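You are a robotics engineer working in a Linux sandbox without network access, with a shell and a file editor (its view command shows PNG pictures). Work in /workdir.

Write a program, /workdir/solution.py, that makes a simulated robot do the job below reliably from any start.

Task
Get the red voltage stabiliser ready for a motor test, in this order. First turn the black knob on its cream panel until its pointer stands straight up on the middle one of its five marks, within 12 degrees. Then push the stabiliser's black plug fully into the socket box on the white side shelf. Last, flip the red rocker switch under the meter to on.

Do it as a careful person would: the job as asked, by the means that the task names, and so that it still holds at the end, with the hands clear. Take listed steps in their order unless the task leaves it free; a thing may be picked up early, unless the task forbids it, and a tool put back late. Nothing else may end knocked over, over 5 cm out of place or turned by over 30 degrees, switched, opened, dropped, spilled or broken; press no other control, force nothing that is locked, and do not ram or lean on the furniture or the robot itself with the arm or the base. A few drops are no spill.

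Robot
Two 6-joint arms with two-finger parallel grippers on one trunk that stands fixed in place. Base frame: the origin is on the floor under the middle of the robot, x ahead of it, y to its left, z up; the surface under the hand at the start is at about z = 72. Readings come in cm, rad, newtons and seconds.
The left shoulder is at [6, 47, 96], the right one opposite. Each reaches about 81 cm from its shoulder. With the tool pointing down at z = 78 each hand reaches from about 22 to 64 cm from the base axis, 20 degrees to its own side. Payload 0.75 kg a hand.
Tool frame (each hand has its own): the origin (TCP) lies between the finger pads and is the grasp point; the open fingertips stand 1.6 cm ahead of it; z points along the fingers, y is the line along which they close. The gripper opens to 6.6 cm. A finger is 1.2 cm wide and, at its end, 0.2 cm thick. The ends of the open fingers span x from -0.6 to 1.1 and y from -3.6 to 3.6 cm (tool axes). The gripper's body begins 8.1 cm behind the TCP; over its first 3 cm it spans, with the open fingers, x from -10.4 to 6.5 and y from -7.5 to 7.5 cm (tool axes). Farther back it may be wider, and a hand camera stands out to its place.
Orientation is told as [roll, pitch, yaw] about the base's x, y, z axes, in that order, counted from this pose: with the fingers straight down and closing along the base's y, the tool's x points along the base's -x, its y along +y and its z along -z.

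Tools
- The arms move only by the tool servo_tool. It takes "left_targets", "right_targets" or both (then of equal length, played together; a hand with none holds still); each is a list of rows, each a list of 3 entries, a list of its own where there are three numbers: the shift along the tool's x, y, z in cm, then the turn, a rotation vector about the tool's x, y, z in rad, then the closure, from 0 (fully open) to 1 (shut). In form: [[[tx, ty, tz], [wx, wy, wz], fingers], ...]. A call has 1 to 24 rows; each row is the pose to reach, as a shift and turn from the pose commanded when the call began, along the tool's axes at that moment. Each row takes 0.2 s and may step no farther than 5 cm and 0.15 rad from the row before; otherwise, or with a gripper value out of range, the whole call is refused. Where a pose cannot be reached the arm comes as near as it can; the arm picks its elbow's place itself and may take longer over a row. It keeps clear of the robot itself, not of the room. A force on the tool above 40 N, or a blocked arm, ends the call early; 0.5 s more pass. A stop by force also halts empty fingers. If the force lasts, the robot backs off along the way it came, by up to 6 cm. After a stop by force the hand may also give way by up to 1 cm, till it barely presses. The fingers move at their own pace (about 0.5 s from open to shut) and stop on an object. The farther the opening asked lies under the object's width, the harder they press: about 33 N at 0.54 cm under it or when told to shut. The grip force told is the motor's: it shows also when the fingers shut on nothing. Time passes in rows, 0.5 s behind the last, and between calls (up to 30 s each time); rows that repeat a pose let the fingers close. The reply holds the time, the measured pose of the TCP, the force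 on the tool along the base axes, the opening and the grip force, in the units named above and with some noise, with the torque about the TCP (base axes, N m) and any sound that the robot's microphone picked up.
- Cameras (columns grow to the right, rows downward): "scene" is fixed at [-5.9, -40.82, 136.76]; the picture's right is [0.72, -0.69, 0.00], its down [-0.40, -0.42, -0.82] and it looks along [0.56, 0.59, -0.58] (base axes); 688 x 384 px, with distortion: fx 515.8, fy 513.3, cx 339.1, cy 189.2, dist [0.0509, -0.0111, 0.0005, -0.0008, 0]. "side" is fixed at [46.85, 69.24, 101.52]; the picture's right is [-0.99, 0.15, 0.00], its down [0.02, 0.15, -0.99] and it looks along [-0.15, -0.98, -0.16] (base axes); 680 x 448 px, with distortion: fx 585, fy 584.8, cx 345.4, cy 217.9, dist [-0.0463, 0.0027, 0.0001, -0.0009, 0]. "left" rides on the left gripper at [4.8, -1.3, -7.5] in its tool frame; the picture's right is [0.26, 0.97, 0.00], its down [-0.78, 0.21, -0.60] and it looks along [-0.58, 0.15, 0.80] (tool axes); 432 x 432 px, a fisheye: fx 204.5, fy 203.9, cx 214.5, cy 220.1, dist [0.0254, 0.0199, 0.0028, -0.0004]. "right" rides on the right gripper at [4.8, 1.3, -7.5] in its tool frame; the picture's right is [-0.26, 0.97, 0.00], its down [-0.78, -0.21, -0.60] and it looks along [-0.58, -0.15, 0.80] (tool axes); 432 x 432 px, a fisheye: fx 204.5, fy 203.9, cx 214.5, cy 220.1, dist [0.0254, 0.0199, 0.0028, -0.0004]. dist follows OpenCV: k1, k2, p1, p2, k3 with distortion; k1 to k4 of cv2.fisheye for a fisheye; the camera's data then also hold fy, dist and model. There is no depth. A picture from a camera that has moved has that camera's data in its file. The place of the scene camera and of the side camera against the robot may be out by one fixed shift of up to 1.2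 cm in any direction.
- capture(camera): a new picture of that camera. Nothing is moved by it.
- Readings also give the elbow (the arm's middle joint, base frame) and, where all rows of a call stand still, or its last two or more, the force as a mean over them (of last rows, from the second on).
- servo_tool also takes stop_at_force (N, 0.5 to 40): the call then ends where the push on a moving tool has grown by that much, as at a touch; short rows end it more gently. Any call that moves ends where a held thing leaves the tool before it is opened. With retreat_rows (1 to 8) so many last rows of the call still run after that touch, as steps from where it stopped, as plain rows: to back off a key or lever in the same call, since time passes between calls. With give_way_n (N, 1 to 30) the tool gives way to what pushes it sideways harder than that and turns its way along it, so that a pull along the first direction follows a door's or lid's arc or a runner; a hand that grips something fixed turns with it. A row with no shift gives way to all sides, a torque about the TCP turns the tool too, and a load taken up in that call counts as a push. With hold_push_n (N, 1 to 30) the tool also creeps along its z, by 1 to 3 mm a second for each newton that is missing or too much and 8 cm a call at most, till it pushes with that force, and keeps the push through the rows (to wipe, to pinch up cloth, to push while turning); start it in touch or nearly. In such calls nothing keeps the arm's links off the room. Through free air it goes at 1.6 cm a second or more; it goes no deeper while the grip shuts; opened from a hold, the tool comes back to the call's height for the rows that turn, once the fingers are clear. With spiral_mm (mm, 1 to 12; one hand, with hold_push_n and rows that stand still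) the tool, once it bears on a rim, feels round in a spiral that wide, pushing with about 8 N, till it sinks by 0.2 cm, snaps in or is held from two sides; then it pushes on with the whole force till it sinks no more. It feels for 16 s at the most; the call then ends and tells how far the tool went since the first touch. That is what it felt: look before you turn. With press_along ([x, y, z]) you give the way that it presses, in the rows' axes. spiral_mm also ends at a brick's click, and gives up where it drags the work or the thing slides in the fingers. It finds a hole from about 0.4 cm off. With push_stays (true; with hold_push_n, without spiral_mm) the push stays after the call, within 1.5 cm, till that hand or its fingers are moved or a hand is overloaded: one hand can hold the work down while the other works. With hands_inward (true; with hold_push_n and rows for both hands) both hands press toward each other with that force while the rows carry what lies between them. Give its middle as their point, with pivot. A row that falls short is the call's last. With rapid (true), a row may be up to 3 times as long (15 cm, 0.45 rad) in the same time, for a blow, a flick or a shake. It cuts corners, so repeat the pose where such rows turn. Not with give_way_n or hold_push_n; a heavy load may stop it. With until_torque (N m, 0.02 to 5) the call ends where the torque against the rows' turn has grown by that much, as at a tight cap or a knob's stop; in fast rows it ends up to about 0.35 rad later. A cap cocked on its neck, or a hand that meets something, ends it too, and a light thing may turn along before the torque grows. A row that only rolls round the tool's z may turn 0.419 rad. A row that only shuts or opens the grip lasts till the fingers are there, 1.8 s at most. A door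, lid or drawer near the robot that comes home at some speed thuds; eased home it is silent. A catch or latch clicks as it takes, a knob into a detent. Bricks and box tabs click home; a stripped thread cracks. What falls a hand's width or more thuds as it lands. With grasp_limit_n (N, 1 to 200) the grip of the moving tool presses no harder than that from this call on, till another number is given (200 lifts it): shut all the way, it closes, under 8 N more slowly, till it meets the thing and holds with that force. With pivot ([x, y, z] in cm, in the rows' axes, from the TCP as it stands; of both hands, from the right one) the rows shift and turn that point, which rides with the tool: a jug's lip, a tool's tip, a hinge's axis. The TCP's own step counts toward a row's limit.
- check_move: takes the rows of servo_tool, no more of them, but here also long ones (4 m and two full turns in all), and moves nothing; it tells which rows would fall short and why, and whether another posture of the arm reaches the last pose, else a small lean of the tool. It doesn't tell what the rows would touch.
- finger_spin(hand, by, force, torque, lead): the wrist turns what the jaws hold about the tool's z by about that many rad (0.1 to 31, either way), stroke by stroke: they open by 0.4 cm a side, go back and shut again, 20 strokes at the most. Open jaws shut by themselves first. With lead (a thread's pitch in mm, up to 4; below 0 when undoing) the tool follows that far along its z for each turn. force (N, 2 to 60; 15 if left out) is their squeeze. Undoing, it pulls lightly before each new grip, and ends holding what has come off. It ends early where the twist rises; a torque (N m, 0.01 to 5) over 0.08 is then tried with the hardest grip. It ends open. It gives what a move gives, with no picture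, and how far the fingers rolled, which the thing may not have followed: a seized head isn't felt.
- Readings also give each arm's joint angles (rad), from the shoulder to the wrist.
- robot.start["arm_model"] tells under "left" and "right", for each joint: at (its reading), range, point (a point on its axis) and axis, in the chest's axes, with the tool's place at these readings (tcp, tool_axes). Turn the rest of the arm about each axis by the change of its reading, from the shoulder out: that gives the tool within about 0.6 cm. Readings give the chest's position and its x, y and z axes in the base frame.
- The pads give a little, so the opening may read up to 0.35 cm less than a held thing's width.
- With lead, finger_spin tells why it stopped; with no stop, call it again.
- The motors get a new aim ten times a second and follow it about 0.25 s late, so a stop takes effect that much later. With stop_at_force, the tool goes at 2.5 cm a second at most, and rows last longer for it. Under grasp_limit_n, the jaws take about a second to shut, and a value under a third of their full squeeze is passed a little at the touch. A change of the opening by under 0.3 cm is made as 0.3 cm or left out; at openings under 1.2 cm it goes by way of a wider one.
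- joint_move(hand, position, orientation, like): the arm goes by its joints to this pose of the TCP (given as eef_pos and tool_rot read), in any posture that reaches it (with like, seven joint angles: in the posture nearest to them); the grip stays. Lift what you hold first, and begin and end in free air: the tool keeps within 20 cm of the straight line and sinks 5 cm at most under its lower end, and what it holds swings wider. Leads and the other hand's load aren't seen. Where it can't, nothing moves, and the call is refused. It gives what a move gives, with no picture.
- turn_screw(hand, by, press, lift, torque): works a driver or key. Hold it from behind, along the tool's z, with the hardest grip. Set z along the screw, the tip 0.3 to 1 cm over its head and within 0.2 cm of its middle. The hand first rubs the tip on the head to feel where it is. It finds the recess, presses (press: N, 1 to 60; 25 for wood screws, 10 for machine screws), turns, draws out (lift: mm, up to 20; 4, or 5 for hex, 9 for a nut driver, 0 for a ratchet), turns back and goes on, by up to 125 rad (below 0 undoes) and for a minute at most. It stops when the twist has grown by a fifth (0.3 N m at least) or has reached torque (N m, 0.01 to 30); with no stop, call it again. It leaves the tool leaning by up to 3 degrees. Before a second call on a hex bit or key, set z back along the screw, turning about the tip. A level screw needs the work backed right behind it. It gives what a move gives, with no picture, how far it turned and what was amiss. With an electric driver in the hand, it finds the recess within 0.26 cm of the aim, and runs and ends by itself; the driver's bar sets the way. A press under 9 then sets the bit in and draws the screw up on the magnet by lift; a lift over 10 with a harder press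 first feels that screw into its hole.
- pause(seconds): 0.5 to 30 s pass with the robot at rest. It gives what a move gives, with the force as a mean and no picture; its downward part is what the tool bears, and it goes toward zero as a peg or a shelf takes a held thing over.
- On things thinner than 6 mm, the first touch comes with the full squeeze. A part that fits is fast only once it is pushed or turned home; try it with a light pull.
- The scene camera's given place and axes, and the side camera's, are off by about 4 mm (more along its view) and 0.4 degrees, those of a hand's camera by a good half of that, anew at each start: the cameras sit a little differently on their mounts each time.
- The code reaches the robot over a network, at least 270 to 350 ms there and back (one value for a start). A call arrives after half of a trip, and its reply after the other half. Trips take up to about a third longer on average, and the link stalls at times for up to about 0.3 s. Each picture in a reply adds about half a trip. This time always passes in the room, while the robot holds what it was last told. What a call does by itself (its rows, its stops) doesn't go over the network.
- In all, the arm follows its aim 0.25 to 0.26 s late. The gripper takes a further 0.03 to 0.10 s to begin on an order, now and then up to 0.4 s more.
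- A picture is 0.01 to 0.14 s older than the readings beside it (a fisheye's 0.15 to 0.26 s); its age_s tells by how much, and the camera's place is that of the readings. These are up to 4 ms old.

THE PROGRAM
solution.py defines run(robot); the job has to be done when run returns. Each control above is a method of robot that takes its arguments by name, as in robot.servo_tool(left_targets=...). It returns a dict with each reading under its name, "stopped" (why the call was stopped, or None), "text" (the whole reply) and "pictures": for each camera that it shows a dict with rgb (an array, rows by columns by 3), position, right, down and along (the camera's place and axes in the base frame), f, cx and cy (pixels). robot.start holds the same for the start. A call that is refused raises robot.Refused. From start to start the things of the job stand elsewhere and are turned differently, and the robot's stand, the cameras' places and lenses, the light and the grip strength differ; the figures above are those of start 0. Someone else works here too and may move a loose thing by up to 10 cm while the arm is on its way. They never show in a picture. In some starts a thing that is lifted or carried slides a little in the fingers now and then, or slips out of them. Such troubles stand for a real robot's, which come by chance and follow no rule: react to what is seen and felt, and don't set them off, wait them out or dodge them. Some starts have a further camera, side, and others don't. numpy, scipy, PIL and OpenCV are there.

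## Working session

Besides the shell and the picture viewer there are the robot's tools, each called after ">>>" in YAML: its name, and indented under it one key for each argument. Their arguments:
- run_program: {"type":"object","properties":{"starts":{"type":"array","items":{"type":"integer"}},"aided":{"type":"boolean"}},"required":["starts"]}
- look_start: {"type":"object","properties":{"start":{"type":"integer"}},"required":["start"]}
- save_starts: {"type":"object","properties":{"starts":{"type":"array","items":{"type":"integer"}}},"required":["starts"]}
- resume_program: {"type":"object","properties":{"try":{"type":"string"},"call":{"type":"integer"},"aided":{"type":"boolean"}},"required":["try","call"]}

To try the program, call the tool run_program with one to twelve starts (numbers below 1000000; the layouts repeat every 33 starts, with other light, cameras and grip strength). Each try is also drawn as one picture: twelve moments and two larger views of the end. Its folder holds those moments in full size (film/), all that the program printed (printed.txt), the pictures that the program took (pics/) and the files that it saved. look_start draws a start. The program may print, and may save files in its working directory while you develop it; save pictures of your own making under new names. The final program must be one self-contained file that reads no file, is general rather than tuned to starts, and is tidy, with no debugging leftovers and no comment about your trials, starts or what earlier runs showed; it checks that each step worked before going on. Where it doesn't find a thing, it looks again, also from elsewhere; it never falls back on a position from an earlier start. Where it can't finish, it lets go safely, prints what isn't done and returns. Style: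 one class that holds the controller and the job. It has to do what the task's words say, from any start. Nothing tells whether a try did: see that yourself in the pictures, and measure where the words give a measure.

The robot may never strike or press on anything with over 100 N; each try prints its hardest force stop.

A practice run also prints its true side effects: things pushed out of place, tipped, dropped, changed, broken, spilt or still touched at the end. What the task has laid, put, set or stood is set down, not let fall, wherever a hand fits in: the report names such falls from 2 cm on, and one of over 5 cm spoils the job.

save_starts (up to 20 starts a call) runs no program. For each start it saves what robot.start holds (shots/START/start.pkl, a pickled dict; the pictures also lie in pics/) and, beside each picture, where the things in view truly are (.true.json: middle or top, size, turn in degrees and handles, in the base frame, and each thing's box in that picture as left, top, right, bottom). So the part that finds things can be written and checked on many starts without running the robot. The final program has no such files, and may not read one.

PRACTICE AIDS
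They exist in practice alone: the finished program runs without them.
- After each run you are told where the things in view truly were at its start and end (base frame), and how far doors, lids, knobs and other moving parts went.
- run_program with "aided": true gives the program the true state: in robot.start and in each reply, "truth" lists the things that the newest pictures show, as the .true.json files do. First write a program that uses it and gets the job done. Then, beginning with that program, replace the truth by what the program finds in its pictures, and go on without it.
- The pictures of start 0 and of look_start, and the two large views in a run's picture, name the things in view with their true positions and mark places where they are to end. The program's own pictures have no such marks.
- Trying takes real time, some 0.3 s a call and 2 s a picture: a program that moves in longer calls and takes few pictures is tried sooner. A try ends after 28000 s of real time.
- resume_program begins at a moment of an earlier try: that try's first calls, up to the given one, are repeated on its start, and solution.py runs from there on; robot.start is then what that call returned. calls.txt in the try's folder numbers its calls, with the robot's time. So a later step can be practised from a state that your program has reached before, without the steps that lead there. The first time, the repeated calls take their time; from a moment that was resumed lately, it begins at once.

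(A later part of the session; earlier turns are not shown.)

```bash
cd /workdir && cat src/30_arm.py src/40_control.py
```

```text
# ---------------------------------------------------------------------------- the arms
# Joints, from the shoulder out: waist, shoulder, elbow, forearm roll, wrist pitch, wrist roll.

# How far the command has to lead each joint while its angle falls (first row) or rises.
# Lifting at the shoulder takes a lead that grows with the load; it is given for an elbow 19 cm ahead.
LAG = np.array([[-3, -33, -7, -5, -8, -3], [3, 10, 10, 3, 3, 5]]) / 1000
STIFFNESS = np.array([50, 240, 350, 20, 80, 20]) * 100  # N cm per rad
STRAIGHT = 0.12  # a wrist that is bent less than this can't be steered by poses of the tool


def camera_place(pic):
    left, _, right = np.linalg.svd(np.column_stack([pic["right"], pic["down"], pic["along"]]))
    return pose(pic["position"], left @ right)


def tool_reading(readings, hand):
    turn = Rotation.from_euler("xyz", readings[hand + "_tool_rot"]).as_matrix()
    return pose(readings[hand + "_eef_pos"], turn @ TOOL_DOWN)


def describe_arm(start, hand):
    """The arm's build, and its state as the controller keeps it."""
    model = start["arm_model"][hand]
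    points, axes = np.array(model["point"]), np.array(model["axis"])
    upper, fore, tool = points[3] - points[1], points[5] - points[3], model["tcp"] - points[5]
    sign = np.sign([axes[0, 2], 1, 1, axes[4] @ fore, 1, axes[6] @ tool])
    heading = sign[0] * model["at"][0]
    aim = tool_reading(start, hand)
    return SimpleNamespace(
        hand=hand, sign=sign, shoulder=points[1] + start["chest position"],
        links=np.linalg.norm([upper, fore, tool], axis=1),
        crook=np.arctan2(upper[:2] @ (np.cos(heading), np.sin(heading)), upper[2]) - model["at"][1],
        limits=np.sort(np.delete(model["range"], 2, 0) * sign[:, None], 1),
        told_mount=inv(aim) @ camera_place(start["pictures"][hand]), mount=None,
        offset=np.zeros(6), calibrated=False, lag=LAG.copy(), aim=aim, closure=0.0, holding=0.0)


def chain(arm, q):
    """Tool poses, elbows and wrists for rows of joint angles."""
    q = np.atleast_2d(q)

    def link(length, slope):
        return length * np.column_stack([np.sin(slope) * np.cos(q[:, 0]),
                                         np.sin(slope) * np.sin(q[:, 0]), np.cos(slope)])

    elbows = arm.shoulder + link(arm.links[0], q[:, 1] + arm.crook)
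    wrists = elbows + link(arm.links[1], q[:, 1] + q[:, 2])
    turns = (Rotation.from_euler("ZY", np.column_stack([q[:, 0], q[:, 1] + q[:, 2]]))
             * Rotation.from_euler("ZYZ", q[:, 3:])).as_matrix()
    tools = np.tile(np.eye(4), (len(q), 1, 1))
    tools[:, :3, :3], tools[:, :3, 3] = turns, wrists + arm.links[2] * turns[:, :, 2]
    return tools, elbows, wrists


def forward(arm, q):
    return chain(arm, q)[0][0]


def twist(A, B):
    """The shift and turn from pose A to pose B, in A's axes."""
    step = inv(A) @ B
    return np.r_[step[:3, 3], rotvec(step)]


def point_slopes(arm, q, point):
    """How a point of the tool moves with each joint, a row for each."""
    places = (chain(arm, np.vstack([q, q + 1e-4 * np.eye(6)]))[0] @ np.r_[point, 1])[:, :3]
    return (places[1:] - places[0]) / 1e-4


def polished(arm, q, T):
    """The joint angles q, corrected a little so that they give the tool pose T."""
    tools = chain(arm, np.vstack([q, q + 1e-5 * np.eye(6)]))[0]
    weight = np.repeat([1.0, 20.0], 3)
    slopes = np.array([twist(tools[0], tool) * weight for tool in tools[1:]]) / 1e-5
    return q + np.linalg.solve(slopes @ slopes.T + 4 * np.eye(6), slopes @ (twist(tools[0], T) * weight))


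def slack(arm, q):
    """How far the joints are from their stops and the elbow from being too straight.

    A stretched arm reads its own friction as a force that is large enough to stop it.
    """
    read = q - arm.offset
    return min((read - arm.limits[:, 0]).min(), (arm.limits[:, 1] - read).min(),
               (read[2] - arm.crook - 0.6) / 2)


def postures(arm, T, margin=0.04):
    """The joint angles, with the wrist bent either way, that give the tool pose T."""
    upper, fore, tool = arm.links
    wrist = T[:3, 3] - tool * T[:3, 2] - arm.shoulder
    span = np.linalg.norm(wrist)
    if not 10 < span < upper + fore - 0.05:
        return []
    heading = np.arctan2(wrist[1], wrist[0])
    lift = np.arccos(wrist[2] / span) - np.arccos((upper ** 2 + span ** 2 - fore ** 2) / (2 * upper * span))
    bend = np.pi - np.arccos((upper ** 2 + fore ** 2 - span ** 2) / (2 * upper * fore))
    M = (pose(turn=UP * heading) @ pose(turn=(0, lift + bend, 0)))[:3, :3].T @ T[:3, :3]
    both = [np.array([heading, lift - arm.crook, bend + arm.crook,
                      np.arctan2(way * M[1, 2], way * M[0, 2]), way * np.arccos(np.clip(M[2, 2], -1, 1)),
                      np.arctan2(way * M[2, 1], -way * M[2, 0])]) for way in (1, -1)]
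    return [q for q in both if slack(arm, q) >= margin]


def follow(arm, q, poses, margin=0.0):
    """The joint angles through these poses from q on, or None if the arm can't follow them."""
    path = []
    for T in poses:
        options = [p for p in postures(arm, T, margin) if np.abs(p - q).max() < 0.7]
        if not options:
            return None
        q = options[0]
        path.append(q)


def line(A, B, step=0.7, turn=0.05):
    """Poses along the straight way from A (left out) to B."""
    count = int(max(np.divide(gap(A, B), (step, turn)))) + 1
    return [blend(A, B, (k + 1) / count) for k in range(count)]


def joint_line(arm, a, b, step=3.0, turn=0.11):
    tools = chain(arm, np.linspace(a, b, 7))[0]
    far, angle = 6 * np.max([gap(A, B) for A, B in zip(tools, tools[1:])], 0)
    count = int(max(far / step, angle / turn, np.abs(b - a).max() / 0.2)) + 1
    return np.linspace(a, b, count + 1)[1:]


def balls(arm, q, opening):
    """Spheres (centres for each row of q, radii) that fill the arm; 13 for fingers and load first."""
    finger = [(0.25, 0.1, 1.1, 0.5), (0, 0.3, -0.8, 1), (-1, 0.6, -3.3, 1.2), (1, 0.6, -3.3, 1.2),
              (-1.8, 1, -5.8, 1.4), (1.8, 1, -5.8, 1.4)]
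    hand = np.array(
        [(x, side * (opening / 2 + y), z, r) for side in (-1, 1) for x, y, z, r in finger]
        + [(1.2, 0, 2, 2) if arm.holding else (0, 0, -9, 1)]
        + [(x, y, -9.6, 1.6) for x in (-1.8, 1.8) for y in (-6.2, -3, 0, 3, 6.2)]
        + [(x, y, z, 1.5) for y in (-1.1, 1.1) for x, z in ((-9, -10.3), (-7, -9.6), (-8.6, -12.5))]
        + [(5, arm.told_mount[1, 3], -8.3, 1.7), (0, 0, -13, 3.5), (0, 0, -17, 3.3), (-5, 0, -13, 2)])
    tools, elbows, wrists = chain(arm, q)
    t = np.linspace(0, 1, 7)[:, None]
    centres = np.concatenate([hand[:, :3] @ tools[:, :3, :3].transpose(0, 2, 1) + tools[:, None, :3, 3],
                              elbows[:, None] + t * (wrists - elbows)[:, None],
                              arm.shoulder + t[3:] * (elbows - arm.shoulder)[:, None]], 1)
    return centres, np.r_[hand[:, 3], np.full(11, 3.5)]


def aimed(target, heading, pitch, distance):
    """A tool pose that points at a target from this far, with the camera on its lower side."""
    level = np.array([np.cos(heading), np.sin(heading), 0])
    z = level * np.cos(pitch) - UP * np.sin(pitch)
    return facing(target - distance * z, z, -level - UP)


def rests(arm):
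    """Tool poses, high up and near the shoulder, in which an arm is out of the way."""
    inward = -np.sign(arm.shoulder[1])
    return [aimed(arm.shoulder + (reach * np.cos(turn), inward * reach * np.sin(turn), 8), inward * turn, 75 * DEG, 0)
            for turn in (0.4, 0.7, 1.0) for reach in (23, 19)]


def backed(T, distance):
    return T @ pose((0, 0, -distance))


def lifted(T, height):
    return pose(UP * height) @ T


def bearing(v):
    return np.arctan2(v[1], v[0])


class Job:
    """Controls the two arms and does the job with them.

    Joint angles and tool poses in here are the true ones: the readings plus the joint offsets
    that the hand cameras have shown. A step that can't be finished raises RuntimeError.
    """

    def __init__(self, robot):
        self.robot, self.now = robot, robot.start
        self.left, self.right = self.arms = [describe_arm(robot.start, hand) for hand in HANDS]
        self.panel = self.socket = self.plug = self.grip = None
        self.sightings, self.false_sockets, self.heard = [], [], []
        self.knob_set = self.latched = self.powered = False
        self.restands = self.troubles = 0

    # ------------------------------------------------------------------------ moving

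    def joints(self, arm, reading=None):
        reading = tool_reading(self.now, arm.hand) if reading is None else reading
        return polished(arm, np.delete(self.now[arm.hand + "_joint angles"], 2) * arm.sign, reading) + arm.offset

    def tool(self, arm):
        return forward(arm, self.joints(arm))

    def opening(self, arm):
        return self.now[arm.hand + "_opening"]

    def held(self, arm):
        """The pose of the plug in this hand."""
        return self.tool(arm) @ inv(self.grip)

    def take_reply(self, arm, reply, aim):
        """Keep track of the command, the sounds and the load; tells whether the move ran to its end.

        The plug snaps as it goes home and pops if it comes out again.
        """
        self.now = reply
        arm.aim = tool_reading(reply, arm.hand) if reply["stopped"] else aim
        for sound in re.findall(r"\w+", " ".join(re.findall(r"(?m)^heard(.*)", reply["text"]))):
            self.heard.append(sound)
            self.latched = {"snap": True, "pop": False}.get(sound, self.latched)
        if arm.holding and self.opening(arm) < arm.holding - 0.5:
            arm.holding, self.plug = 0, self.held(arm)
            raise RuntimeError("the plug has slipped out of the fingers")
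        return not reply["stopped"]

    def send(self, arm, poses):
        """Command these poses, one a row; tells whether all of them were played."""
        steps, self.heard = [], []
        for A, B in zip([arm.aim] + poses, poses):
            steps += line(A, B, 4.8, 0.145)
        for first in range(0, len(steps), 24):
            part = steps[first:first + 24]
            rows = [twist(arm.aim, T).reshape(2, 3).tolist() + [arm.closure] for T in part]
            if not self.take_reply(arm, self.robot.servo_tool(**{arm.hand + "_targets": rows}), part[-1]):
                return False
            if "out of reach" in self.now["text"]:
                # Where the command has ended is unknown, so set it anew.
                arm.aim = tool_reading(self.now, arm.hand)
                self.swing(arm, self.joints(arm))
                return False
        return True

    def swing(self, arm, q):
        """Go by the joints to a posture close by."""
        command = q - arm.offset + arm.lag.mean(0)
        T = forward(arm, command)
        reply = self.robot.joint_move(
            hand=arm.hand, position=T[:3, 3].tolist(), like=np.insert(command * arm.sign, 2, 0).tolist(),
            orientation=Rotation.from_matrix(T[:3, :3] @ TOOL_DOWN).as_euler("xyz").tolist())
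        return self.take_reply(arm, reply, T)

    def drive(self, arm, path, free=True):
        """Play a path of joint angles, with each joint led by the lag that its friction causes.

        In free air, what is left of the way at the end corrects the lags.
        """
        turned, way, commands = self.joints(arm), np.zeros(6), []
        for q in path:
            way = np.where(np.abs(q - turned) > 0.0015, np.sign(q - turned), way)
            turned = np.where((q - turned) * way > 0, q, turned)
            load, lag = max(arm.links[0] * np.sin(q[1] + arm.crook) + 18, 5) / 37, arm.lag.copy()
            lag[0, 1] *= load
            commands.append(q - arm.offset + lag.mean(0) + way * (lag[1] - lag[0]) / 2)
        played = self.send(arm, list(chain(arm, commands + commands[-1:] * 2)[0]))
        if played and free and load > 0.6 and not self.heard:
            short = (path[-1] - self.joints(arm)) * (0.6, 0.8, 0.6, 0.15, 0.25, 0.15)
            arm.lag = np.clip(arm.lag + short * [way < 0, way > 0], LAG - 0.02, LAG + 0.02)
        return played

    def glide(self, arm, *goals, free=True, step=0.7):
        """Move the tool along straight lines, by this far a row."""
        poses = [T for A, B in zip((self.tool(arm),) + goals, goals) for T in line(A, B, step)]
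        path = follow(arm, self.joints(arm), poses)
        if path is None:
            raise RuntimeError(f"the {arm.hand} arm can't follow a straight line")
        return self.drive(arm, path, free)

    def settle(self, arm, goal, within=0.2, point=(0, 0, 0), tries=5):
        """Go straight to a pose and correct with the big joints until a point of the tool is there."""
        self.glide(arm, goal)
        for _ in range(tries):
            q = self.joints(arm)
            miss = apply(goal, point) - apply(forward(arm, q), point)
            if np.linalg.norm(miss) < within or self.heard:
                return
            q[:3] += np.linalg.solve(point_slopes(arm, q, point)[:3].T, miss)
            self.drive(arm, [q])

    def set_fingers(self, arm, opening):
        closure = 1 - opening / WIDE
        if closure != arm.closure:
            arm.closure = closure
            self.send(arm, [arm.aim] * 4)

    def let_go(self, arm, opening=WIDE):
        """Stop pushing, open the fingers this far, draw them back or else up, and open them wide."""
        tool, arm.holding = self.tool(arm), 0
        self.drive(arm, [self.joints(arm)], free=False)
        self.set_fingers(arm, opening)
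        for goal in (backed(tool, 4), lifted(backed(tool, 2.5), 2), backed(tool, 2), lifted(tool, 2)):
            path = follow(arm, self.joints(arm), line(tool, goal))
            if path is not None and self.drive(arm, path):
                break
        self.set_fingers(arm, WIDE)

    def clearance(self, arm, path, reaching=False, floor=LOOSE_HEIGHT):
        """The free room round the arm at each posture.

        With `reaching`, the fingers and what they hold don't count. Up to `floor` over the bench
        there may be loose things.
        """
        centres, radii = balls(arm, path, arm.holding or WIDE * (1 - arm.closure))
        boxes = [(np.eye(4), (-20, -58, 78), (17.6, 58, 84))]
        if self.panel is not None:
            boxes += [(self.panel, *CASE), (self.panel, KNOB - (1.9, 1.9, 0), KNOB + (1.9, 1.9, 2.4))]
        if self.socket is not None:
            boxes += [(self.socket, (-4.7, -4.7, -9), (4.7, 4.7, 0)), (self.socket, *PIPE)]
        room = np.min([box_distance(centres, *box) for box in boxes], 0)
        other = self.right if arm is self.left else self.left
        others, other_radii = balls(other, self.joints(other), WIDE)
        apart = np.linalg.norm(centres[:, :, None] - others[0], axis=-1) - other_radii - 2
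        room = np.min([room, apart.min(-1), centres[..., 2] - BENCH - floor], 0) - radii
        return room[:, 13 * reaching:].min(1)

    def route(self, arm, goal, want):
        """A path of joint angles to `goal` that keeps `want` clear, or nearly what its ends have."""
        start = self.joints(arm)
        ends, rooms = chain(arm, [start, goal])[0], self.clearance(arm, [start, goal])

        def through(*stops):
            stops = [q for q in stops if q is not None]
            path = np.vstack([joint_line(arm, a, b) for a, b in zip(stops, stops[1:])])
            away = np.linalg.norm(chain(arm, path)[0][:, None, :3, 3] - ends[:, :3, 3], axis=-1)
            need = np.minimum((rooms - 0.3 + 0.15 * away).min(1), want)
            return path if (self.clearance(arm, path) >= need).all() else None

        def raised_from(q, back, up):
            path = follow(arm, q, line(forward(arm, q), lifted(backed(forward(arm, q), back), up), 2), 0.03)
            return None if path is None or back + up == 0 else path[-1]

        lifts = [(0, 0), (5, 0), (3, 5), (0, 10), (6, 12)]
        for via in [None] + postures(arm, rests(arm)[0])[:1]:
            for first, last in sorted(itertools.product(lifts, lifts), key=np.sum):
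                path = through(start, raised_from(start, *first), via, raised_from(goal, *last), goal)
                if path is not None:
                    return path
        random = np.random.default_rng(0)
        for spread in np.linspace(0.1, 0.6, 150):
            via = (start + goal) / 2 + spread * random.normal(size=6)
            if slack(arm, via) > 0.05:
                path = through(start, raised_from(start, 4, 2), via, raised_from(goal, 4, 2), goal)
                if path is not None:
                    return path
        return None

    def margin(self, arm):
        """The room to keep: more while the arm's offsets aren't known."""
        return 2.5 if arm.calibrated else 4.5

    def cruise(self, arm, path):
        """Play a path in free air. Rows can't take the wrist through its straight posture, so it swings there."""
        bend = np.r_[self.joints(arm)[4], path[:, 4]] - arm.offset[4]
        across = np.flatnonzero(bend[1:] * np.sign(bend[0]) < -STRAIGHT)
        if not len(across):
            return self.drive(arm, path)
        last = across[0]
        first = max(np.flatnonzero(bend[:last + 1] * np.sign(bend[0]) > STRAIGHT), default=0)
        return ((first == 0 or self.drive(arm, path[:first])) and self.swing(arm, path[last])
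                and self.cruise(arm, path[min(last + 1, len(path) - 1):]))

    def travel(self, arm, goal):
        """Go to a posture through free air; tells whether there was a way."""
        for _ in range(3):
            path = self.route(arm, goal, self.margin(arm))
            if path is None:
                return False
            self.cruise(arm, path)
            if self.now["stopped"]:
                raise RuntimeError(f"the {arm.hand} arm met something on its way")
            if np.abs(self.joints(arm) - goal).max() < 0.3:
                return True
        return False

    def visit(self, arm, poses, room=None):
        """Go to the first of these tool poses that is in reach and has room."""
        room = self.margin(arm) - 1 if room is None else room
        for T in poses:
            options = [q for q in postures(arm, T) if abs(q[3]) < 2.2 and abs(q[4]) > 1.5 * STRAIGHT]
            for q in sorted(options, key=lambda q: np.abs(q - self.joints(arm)).sum()):
                if self.clearance(arm, q)[0] >= room and self.travel(arm, q):
                    return True
        return False

    def park(self, arm):
        """Draw the arm back, out of the other one's way."""
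        if min(gap(self.tool(arm), T)[0] for T in rests(arm)) > 3 and not self.visit(arm, rests(arm), 5):
            raise RuntimeError(f"the {arm.hand} arm has no way back")

    def plan(self, arm, poses, floor=LOOSE_HEIGHT, least=0.4):
        """The best way to lead the tool through these poses with `least` room: merit and first posture."""
        best = -np.inf, None
        steps = [T for A, B in zip(poses, poses[1:]) for T in line(A, B, 2, 0.15)]
        for q in postures(arm, poses[0]):
            path = follow(arm, q, steps, 0.05)
            if path is None:
                continue
            path = np.vstack([q, path])
            room = self.clearance(arm, path, True, floor).min()
            if room > least:
                straight_wrist = max(0.3 - np.abs(path[:, 4]).min(), 0)
                stretched = max(0.2 - min(slack(arm, p) for p in path), 0)
                merit = min(room, 2) - 8 * straight_wrist - 8 * stretched - 0.4 * np.abs(path[:, 3]).max()
                best = max(best, (merit, q), key=lambda option: option[0])
        return best
```

```bash
cd /workdir && cat src/50_look.py src/60_knob.py src/65_find.py src/80_switch.py src/90_run.py; cat dev/hook.py dev/w.py
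```

```text
    # ------------------------------------------------------------------------ looking

    def hand_view(self, arm, pic):
        q = self.joints(arm, camera_place(pic) @ inv(arm.told_mount))
        view = make_view(pic, forward(arm, q) @ arm.mount)
        view.arm, view.read = arm, q - arm.offset
        hide_fingers(view, forward(arm, q), self.opening(arm))
        return view

    def look(self, arm):
        return self.hand_view(arm, self.robot.capture(camera=arm.hand)["pictures"][arm.hand])

    def room_views(self):
        """What the fixed cameras show now."""
        pics = [self.robot.capture(camera=name)["pictures"][name]
                for name in self.robot.start["pictures"] if name not in HANDS]
        return [make_view(pic, camera_place(pic)) for pic in pics]

    def view_from(self, arm, target, heading, turns, pitches, distances):
        """Point the hand at a target from the first of these sides that is in reach."""
        return self.visit(arm, [aimed(target, heading + turn * DEG, pitch * DEG, distance)
                                for distance in distances for turn in turns for pitch in pitches])

    def fit(self, view, shape, guess, spread, radius):
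        """Find a shape near a guess: gives its pose and how well it fits."""
        T, fit, shown = locate(view, shape, guess, spread, radius)
        return T, fit * min(shown + 0.5, 1)

    def fit_mount(self, arm):
        """Find out from the open fingers in its picture where the camera sits on the hand."""
        view = make_view(self.robot.start["pictures"][arm.hand], arm.told_mount)
        shifts = itertools.product(np.linspace(-0.6, 0.6, 5), np.linspace(-0.6, 0.6, 5), (-0.4, 0, 0.4))
        fits = [refine(view, finger_shape, T, [0.25] * 3 + [0.005] * 3, np.eye(4))
                for _, T, _ in search(view, finger_shape, [pose(shift) for shift in shifts], 1, 3, 1)]
        T, fit, _ = max(fits, key=lambda found: found[1])
        arm.mount = inv(T) @ arm.told_mount if fit > 0.55 else arm.told_mount

    def calibrate(self):
        """Fit both arms' joint offsets, and the level panel and socket, to all sightings."""
        def placed(T, change):
            return pose(T[:3, 3] + change[:3], pose(turn=UP * change[3])[:3, :3] @ T[:3, :3])

        def misses(x):
            things = {"panel": placed(self.panel, x[12:16]), "socket": placed(self.socket, x[16:])}
            rows = [x[:12] / 0.03, x[12:] / np.tile((5, 5, 5, 0.3), 2),
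                    [(things["panel"][2, 3] - BENCH) / 0.3, (things["socket"][2, 3] - SOCKET_TOP) / 0.4]]
            for arm, read, name, seen in self.sightings:
                T = forward(arm, read + (x[:6] if arm is self.left else x[6:12])) @ arm.mount @ seen
                middle = pose((0, 8 * (name == "panel"), 0))
                spread = np.repeat([0.06 + 0.006 * np.linalg.norm(seen[:3, 3]), 0.012], 3)
                miss = twist(things[name] @ middle, T @ middle) / spread
                rows.append(miss / (1 + (miss / 3) ** 2) ** 0.25)
            return np.concatenate(rows)

        x = least_squares(misses, np.r_[self.left.offset, self.right.offset, np.zeros(8)]).x
        self.left.offset, self.right.offset = x[:6], x[6:12]
        self.panel, self.socket = placed(self.panel, x[12:16]), placed(self.socket, x[16:])

    def note(self, view, name, T):
        """Take a sighting into the calibration; gives the thing's pose as this view now has it."""
        seen = inv(view.place) @ T
        self.sightings.append((view.arm, view.read, name, seen))
        self.calibrate()
        view.arm.calibrated = True
        view.place = forward(view.arm, view.read + view.arm.offset) @ view.arm.mount
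        return view.place @ seen

    def sighted(self, name):
        return sum(sighting[2] == name for sighting in self.sightings)

    def forget(self, name):
        self.sightings = [sighting for sighting in self.sightings if sighting[2] != name]

    def see_panel(self, arm):
        """Look at the panel from where the hand is: gives the view and the panel's pose, or None."""
        view = self.look(arm)
        if not self.sighted("panel"):
            spread, radius = (4, 2, 4, 0.08, 0.25, 0.08), 90
        elif not arm.calibrated:
            spread, radius = (2, 2, 2, 0.08, 0.08, 0.08), 60
        else:
            spread, radius = (0.8, 0.8, 0.8, 0.04, 0.04, 0.04), 30
        T, fit = self.fit(view, panel_shape, self.panel, spread, radius)
        return view, self.note(view, "panel", T) if fit > 0.58 else None

    def panel_at_hand(self, arm):
        """The panel's pose as the hand sees it just before it touches a control."""
        panel = self.see_panel(arm)[1]
        if panel is None:
            raise RuntimeError("the panel isn't where it was")
        return panel

    def study_panel(self, arm):
        """Look at the panel from afar and then from nearer, from other sides if it isn't found."""
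        for distance, pitches in ((17, (50, 40, 60)), (9, (40, 50, 30))):
            for turns in ((0, 15, -15, 30, -30), (25, 45, 60), (-25, -45, -60)):
                target, heading = apply(self.panel, (0, 8, 0)), bearing(-self.panel[:3, 2])
                if (self.view_from(arm, target, heading, turns, pitches, (distance, distance + 4))
                        and self.see_panel(arm)[1] is not None):
                    break
            else:
                self.forget("panel")
                raise RuntimeError("the stabiliser's panel wasn't found")

    def read_panel(self, arm, reader, spot):
        """What `reader` makes of a spot on the panel, from where the hand is or else from other sides."""
        for side in (None, (0, 35), (15, 45), (-15, 45), (0, 55)):
            target, heading = apply(self.panel, spot), bearing(-self.panel[:3, 2])
            if side is None or self.view_from(arm, target, heading + side[0] * DEG,
                                              (0, 10, -10, 20, -20, 35, -35), side[1:], (6, 9)):
                view, panel = self.see_panel(arm)
                reading = None if panel is None else reader(view, panel)
                if reading is not None:
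                    return reading
        raise RuntimeError("the panel can't be read")

    def find_socket(self, views):
        """The likeliest socket in these pictures: level, its x axis pointing away from the stabiliser."""
        def near(point):
            return np.linalg.norm(point - self.panel[:3, 3]) < 55 and 18 < point[0] < 80

        stances = [pose(UP * SOCKET_TOP, UP * turn * DEG) for turn in range(0, 180, 10)]
        found = agreed([scan(view, socket_shape, stances, near, [1.5] * 3 + [0.05] * 3) for view in views], 0.35)
        if not found:
            raise RuntimeError("no socket is in sight")
        T = min(found, key=lambda T: sum(gap(T, U)[0] < 4 for U in self.false_sockets))
        return facing(T[:3, 3], UP, T[:3, 0] * np.sign(T[:3, 0] @ (T[:3, 3] - self.panel[:3, 3])))

    def see_socket(self, arm, view=None):
        view = view or self.look(arm)
        spread, radius = [([2] * 3 + [0.08, 0.08, 0.15], 60), ([0.6] * 3 + [0.03] * 3, 25),
                          ([0.25] * 3 + [0.01] * 3, 10)][min(self.sighted("socket"), 2)]
        T, fit = self.fit(view, socket_shape, self.socket, spread, radius)
        return self.note(view, "socket", T) if fit > 0.5 else None

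    def study_socket(self, arm):
        """Look at the socket from afar and then from nearer, from other sides if it isn't found."""
        for distance in (16, 7):
            for turns in ((0, 15, -15), (25, 40), (-25, -40)):
                target = self.socket[:3, 3]
                if (self.view_from(arm, target, bearing(target - arm.shoulder), turns, (55, 48, 65),
                                   (distance, distance + 3, distance + 6))
                        and self.see_socket(arm) is not None):
                    break
            else:
                self.forget("socket")
                self.false_sockets.append(self.socket)
                raise RuntimeError("the socket wasn't found")

    def survey(self):
        """Find the stabiliser and the socket roughly, unless a hand has seen them from close by."""
        if self.sighted("panel") and self.sighted("socket"):
            return
        if self.panel is None:
            views = [self.hand_view(self.arms[HANDS.index(name)], pic) if name in HANDS
                     else make_view(pic, camera_place(pic)) for name, pic in self.robot.start["pictures"].items()]
        else:
            views = self.room_views() + [self.look(arm) for arm in self.arms] + self.side_views()
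        if not self.sighted("panel"):
            self.panel = find_case(views)
        if not self.sighted("socket"):
            self.socket = self.find_socket(views)

    def side_views(self):
        """Pictures that each hand takes from high up, ahead and to its own side."""
        views = []
        for arm in self.arms:
            for turn in (50, 20):
                heading = -np.sign(arm.shoulder[1]) * turn * DEG
                place = arm.shoulder + (36 * np.cos(heading), 36 * np.sin(heading), 3)
                if self.view_from(arm, place, heading, (0,), (75, 65), (0, 4)):
                    views.append(self.look(arm))
            self.park(arm)
        return views

    # ------------------------------------------------------------------------ the knob

    def knob_plan(self, arm, panel, turn):
        """The best way to turn the knob clockwise: merit, first posture, pitch and middle roll."""
        options = []
        for pitch, middle in itertools.product((35, 28, 42), range(-30, 31, 10)):
            grips = [knob_grip(panel, pitch * DEG, middle * DEG + part * turn) for part in (0.5, 0.25, 0, -0.25, -0.5)]
            merit, q = self.plan(arm, [backed(grips[0], 4)] + grips + [backed(grips[-1], 4)])
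            options.append((merit - 0.01 * abs(middle) - 0.03 * abs(pitch - 35), q, pitch * DEG, middle * DEG))
        return max(options, key=lambda option: option[0])

    def turn_knob(self, arm, turn):
        _, q, pitch, middle = self.knob_plan(arm, self.panel, turn)
        if q is None or not self.travel(arm, q):
            raise RuntimeError("the knob is out of reach")
        panel = self.panel_at_hand(arm)
        grips = [knob_grip(panel, pitch, middle + part * turn) for part in np.linspace(0.5, -0.5, 9)]
        self.glide(arm, backed(grips[0], 1.5))
        self.settle(arm, grips[0])
        self.set_fingers(arm, SHUT)
        if 2.5 < self.opening(arm) < 4.2:
            self.glide(arm, *grips[1:], free=False)
        self.let_go(arm)

    def set_knob(self):
        """Turn the knob stroke by stroke until its pointer is seen to stand straight up."""
        arm = max(self.arms, key=lambda arm: self.knob_plan(arm, self.panel, 40 * DEG)[0])
        self.study_panel(arm)
        for stroke in range(8):
            angle = self.read_panel(arm, pointer_angle, KNOB)
            if abs(angle) < (5 if stroke < 5 else 8) * DEG:
                self.knob_set = True
                return
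            self.turn_knob(arm, -angle / np.ceil(abs(angle) / (48 * DEG)))
        raise RuntimeError("the knob doesn't come to its middle mark")

    # ------------------------------------------------------------------------ finding the plug

    def plug_candidates(self, views, middle, radius, level=BENCH, leaning=False):
        """What looks like the plug round `middle`, upright or leaning, on the bench or on the shelf."""
        def within(point, more=0):
            aside = apply(inv(self.socket), point)[0]
            low, high = (-100, 6 if leaning else BENCH_EDGE + 1) if level == BENCH else (BENCH_EDGE, 9)
            return np.linalg.norm(point - middle) < radius and point[0] > 16 and low - more < aside < high + more

        leans = [(0.6 * np.cos(way), 0.6 * np.sin(way), 0) for way in np.arange(8) * 45 * DEG if leaning]
        stances = [pose(UP * (level + PIN_END - 0.4 * leaning), UP * turn * DEG) @ pose(turn=lean)
                   for turn in range(0, 360, 15) for lean in leans + [(0, 0, 0)]]
        spread = [1.5] * 3 + [0.15 if leaning else 0.05] * 3
        found = agreed([[(fit, T) for fit, T in scan(view, plug_shape, stances, lambda p: within(p, 3), spread)
                         if within(T[:3, 3])] for view in views], 0.45)
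        solids = [(self.panel, *CASE)] + [(self.socket, *box) for box in FURNITURE]
        return [T for T in found if min(box_distance(T[:3, 3], *solid) for solid in solids) > 0]

    def see_plug(self, view, guess, play=1):
        spread = play * np.array([0.6, 0.6, 0.35, 0.1, 0.06, 0.15])
        return self.fit(view, plug_shape, guess, spread, int(20 * play))

    def confirm_plug(self, arm, first, guess):
        """Look at a supposed plug from a second side: gives how well both pictures agree on it, and its pose."""
        target = guess[:3, 3]
        heading = bearing(target - first.place[:3, 3])
        if not self.view_from(arm, target, heading, (35, -35, 25, -25, 50, -50, 10, -10), (55, 65, 45), (7, 10, 14)):
            return 0, guess
        second, options = self.look(arm), []
        for turn in (0, np.pi):
            T, fit = self.see_plug(first, guess @ pose(turn=UP * turn))
            U, other = self.see_plug(second, T)
            far, askew = gap(T, U)
            options.append((fit + other - abs(fit - other) / 3 - 0.1 * far - 0.5 * askew, U))
        return max(options, key=lambda option: option[0])

    def plug_sightings(self, arm, views):
        """Look where the hand last had the plug, where the fixed cameras show it, and then all round."""
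        last = [] if self.plug is None else [self.plug]
        places = [np.r_[T[:2, 3], BENCH + 2] for T in last]
        places += [T[:3, 3] for T in self.plug_candidates(views, self.panel[:3, 3], 50)[:2]]
        places += [apply(self.socket, (x, y, -1)) for x, y in ((-6, 9), (-6, -3), (-18, 11), (-18, 0), (-30, 11))]
        for tried, target in enumerate(places):
            if not self.view_from(arm, target, bearing(target - arm.shoulder),
                                  (0, 20, -20, 40, -40), (60, 50, 70), (10, 13, 18)):
                continue
            view = self.look(arm)
            ways = [(BENCH, False), (BENCH, True), (SHELF, True)][:3 if last or tried > 1 else 1]
            guesses = [T for way in ways for T in self.plug_candidates([view], target, 16, *way)[:3]]
            fits = [self.see_plug(view, T) for T in guesses + last[tried:]]
            for guess, fit in sorted(fits, key=lambda found: -found[1])[:2]:
                if fit > 0.55:
                    yield self.confirm_plug(arm, view, guess)

    def find_plug(self, arm, views):
        """Take the plug's pose from the first sure sighting, or else from the best one."""
        best, plug = 1.0, None
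        for score, T in self.plug_sightings(arm, views):
            if score > best:
                best, plug = score, T
            if best > 1.2:
                break
        if plug is None:
            raise RuntimeError("the plug wasn't found")
        self.plug = plug

    # ------------------------------------------------------------------------ the switch

    def rocker_plan(self, arm):
        """The best way to press the rocker: merit, first posture, the tool's pitch and heading."""
        options = []
        for pitch, turn in itertools.product((34, 28, 39), (0, 12, -12, 24, -24)):
            touch = rocker_touch(self.panel, pitch * DEG, turn * DEG, 0.3)
            merit, q = self.plan(arm, [backed(touch, 5), touch], 2)
            options.append((merit - 0.02 * abs(turn), q, pitch * DEG, turn * DEG))
        return max(options, key=lambda option: option[0])

    def press_rocker(self, arm):
        """Poke the rocker's upper half with the shut fingertips, deeper each time, until it clicks.

        The first stroke stops short of it. Each stroke aims off by as much as the one before has strayed.
        """
        _, q, pitch, turn = self.rocker_plan(arm)
        if q is None or not self.travel(arm, q):
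            raise RuntimeError("the switch is out of reach")
        panel = aim = self.panel_at_hand(arm)
        self.set_fingers(arm, SHUT)
        for height in (1.5, 0.35, 0.1, -0.15):
            self.glide(arm, rocker_touch(aim, pitch, turn, 3), free=False)
            touch = rocker_touch(aim, pitch, turn, height)
            if self.heard or not self.glide(arm, touch, free=False, step=0.4) or self.heard:
                break
            strayed = apply(inv(panel) @ self.tool(arm), FINGERTIP) - ROCKER - ROCKER_ON
            aim = aim @ pose(-strayed * (1, 1, 0))
        self.glide(arm, rocker_touch(panel, pitch, turn, 2))
        self.let_go(arm, SHUT)

    def switch_on(self):
        """Make sure that the knob is still set, then press the rocker until the lamp is lit."""
        arm = max(self.arms, key=lambda arm: self.rocker_plan(arm)[0])
        self.study_panel(arm)
        if abs(self.read_panel(arm, pointer_angle, KNOB)) > 10 * DEG:
            self.knob_set = False
            raise RuntimeError("the knob has left its mark")
        for _ in range(3):
            self.press_rocker(arm)
            if self.read_panel(arm, lamp_lit, LAMP):
                self.powered = True
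                return
        raise RuntimeError("the lamp stays dark")

    # ------------------------------------------------------------------------ the job

    def steps_left(self):
        steps = [(self.knob_set, self.set_knob, "the knob isn't set"),
                 (self.latched, self.plug_in, "the plug isn't in"),
                 (self.powered, self.switch_on, "the switch isn't on")]
        return [(step, text) for done, step, text in steps if not done]

    def clear_hands(self):
        """Set down what a hand holds, and take both arms out of the way."""
        for arm in self.arms:
            if arm.holding and not self.latched:
                self.stand_plug(arm, self.stands(self.plug, self.socket_grips()))
            if arm.closure:
                self.let_go(arm)
        for arm in self.arms:
            self.park(arm)

    def attempt(self, step, *arguments):
        """Run a step; tells whether it went through."""
        try:
            step(*arguments)
        except (RuntimeError, self.robot.Refused) as trouble:
            print("Trouble:", trouble)
            self.troubles += 1
            return False
        return True

    def do(self):
        """Do the first step that is still open, and start it afresh if something goes wrong."""
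        for arm in self.arms:
            self.fit_mount(arm)
        smooth = self.attempt(self.survey)
        for _ in range(16):
            if not self.steps_left() or self.troubles >= PATIENCE:
                break
            smooth = (self.attempt(self.clear_hands) and (smooth or self.attempt(self.survey))
                      and self.attempt(self.steps_left()[0][0]))
        if not self.attempt(self.clear_hands):
            for arm in self.arms:
                self.attempt(self.let_go, arm)
                self.attempt(self.park, arm)
        for _, text in self.steps_left():
            print("Not done:", text)


def run(robot):
    Job(robot).do()


# ---- development hooks (never part of the final program)
import pickle, time
np.set_printoptions(precision=2, suppress=True, linewidth=170)
import builtins
def print(*a, **k):
    if a and str(a[0]).startswith(('Trouble', 'Not done', 'left [', 'SUM', 'checkpoint')): builtins.print(*a, **k)
    if 'robot_run' in globals():
        with open('trace.txt', 'a') as f: builtins.print(*a, **k, file=f)
    elif not (a and str(a[0]).startswith(('Trouble', 'Not done', 'left [', 'SUM', 'checkpoint'))): builtins.print(*a, **k)
class Tap:
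    def __init__(self, robot):
        globals()['robot_run'] = 1; self._r = robot; self.start = robot.start; self.Refused = robot.Refused; self.log = []; self.truth = {}
        self._note('start', {}, robot.start)
    def _note(self, name, kw, rep):
        for t in rep.get('truth') or []: self.truth[t['name']] = t
        self.log.append(dict(call=name, kw=kw, rep=dict(rep)))
    def __getattr__(self, name):
        def call(**kw):
            rep = getattr(self._r, name)(**kw); self._note(name, kw, rep)
            if rep.get('stopped'): print('   [call %d %s stopped: %s]' % (len([l for l in self.log if 'call' in l]) - 1, name, rep['stopped']))
            return rep
        return call
def true_frames(T):
    v=T['voltage stabiliser']; a=v['yaw']*DEG; n=np.array([-np.sin(a),np.cos(a),0])
    panel=facing(np.r_[v['centre'][:2],72]+14.55*n,n,np.cross(UP,n))
    socket=pose(np.r_[T['socket']['centre'][:2],73.4],UP*T['socket']['yaw']*DEG)
    p=T['stabiliser plug']; plug=pose(np.r_[p['centre'][:2],p['centre'][2]+.85],UP*p['yaw']*DEG)@pose((0,1.0,0))
    return panel,socket,plug
def watch(job, tap):
    fit0 = job.fit
    def fit(view, shape, guess, spread, radius):
        T, q = fit0(view, shape, guess, spread, radius)
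        k = max(i for i, l in enumerate(tap.log) if l.get('call') in ('capture', 'start'))
        d = twist(guess, T)
        tap.log.append(dict(fit=shape.__name__, pic=k, hand=getattr(getattr(view, 'arm', None), 'hand', None), place=view.place.copy(), guess=guess, spread=spread, radius=radius, T=T, q=q, free=np.packbits(view.free > 0)))
        print('   fit#%d %s q=%.2f moved %s %s' % (len(tap.log) - 1, shape.__name__[:-6], q, d[:3], (d[3:] / DEG).round(1)))
        return T, q
    job.fit = fit
    def traced(name):
        f = getattr(job, name)
        def g(*a, **k):
            print('>', name, *[x.hand if hasattr(x, 'hand') else round(x, 2) for x in a if hasattr(x, 'hand') or isinstance(x, float)], 'call', len([l for l in tap.log if 'call' in l]) - 1)
            return f(*a, **k)
        setattr(job, name, g)
    for name in TRACE:
        if hasattr(job, name): traced(name)
TRACE = 'turn_knob set_knob plug_in switch_on survey find_plug confirm_plug take_plug restand_plug stand_plug push_plug press_rocker'.split()
def finish(job, tap):
    tap.log.append(dict(end=1, offset=[a.offset for a in job.arms], mount=[a.mount for a in job.arms], panel=job.panel, socket=job.socket))
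    print('offsets', *[(a.offset / DEG).round(1) for a in job.arms])
    pickle.dump(tap.log, open('log.pkl', 'wb'))
def checkpoint(job, tap, name, **extra):
    import copy
    state={k:v for k,v in job.__dict__.items() if k!='robot' and not callable(v)}; state['now']={k:v for k,v in job.now.items() if k not in('pictures','truth')}
    call=len([l for l in tap.log if 'call' in l])-1
    tap.log.append(dict(checkpoint=name,at=call,state=pickle.dumps((state,extra,tap.truth,[k for k in tap.start['pictures']]))))
    print('checkpoint',name,'call',call)
def restore(robot,blob):
    import base64,zlib
    state,extra,truth,cams=pickle.loads(zlib.decompress(base64.b64decode(blob))); tap=Tap(robot); tap.truth=truth; tap.start=dict(robot.start,pictures={k:None for k in cams})
    j=Job.__new__(Job); j.__dict__.update(state); j.robot=tap; watch(j,tap); return j,tap,extra
def rel(j,tap):
    P,S,G=true_frames(tap.truth); S=S if (S[:3,0]@j.socket[:3,0])>0 else S@pose(turn=UP*np.pi)
    d=inv(S)@G; return 'true plug in socket %s yaw %.1f tilt %d'%(d[:3,3],bearing(d[:3,0])/DEG,tap.truth['stabiliser plug']['tilt'])
PATIENCE=3
def run(robot):
    tap=Tap(robot); j=Job(tap); watch(j,tap)
    try: j.do()
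    finally:
        finish(j,tap); t=open('trace.txt').read()
        print('SUM',{k:t.count('> '+k) for k in 'turn_knob find_plug confirm_plug restand_plug take_plug push_plug press_rocker'.split()})
```

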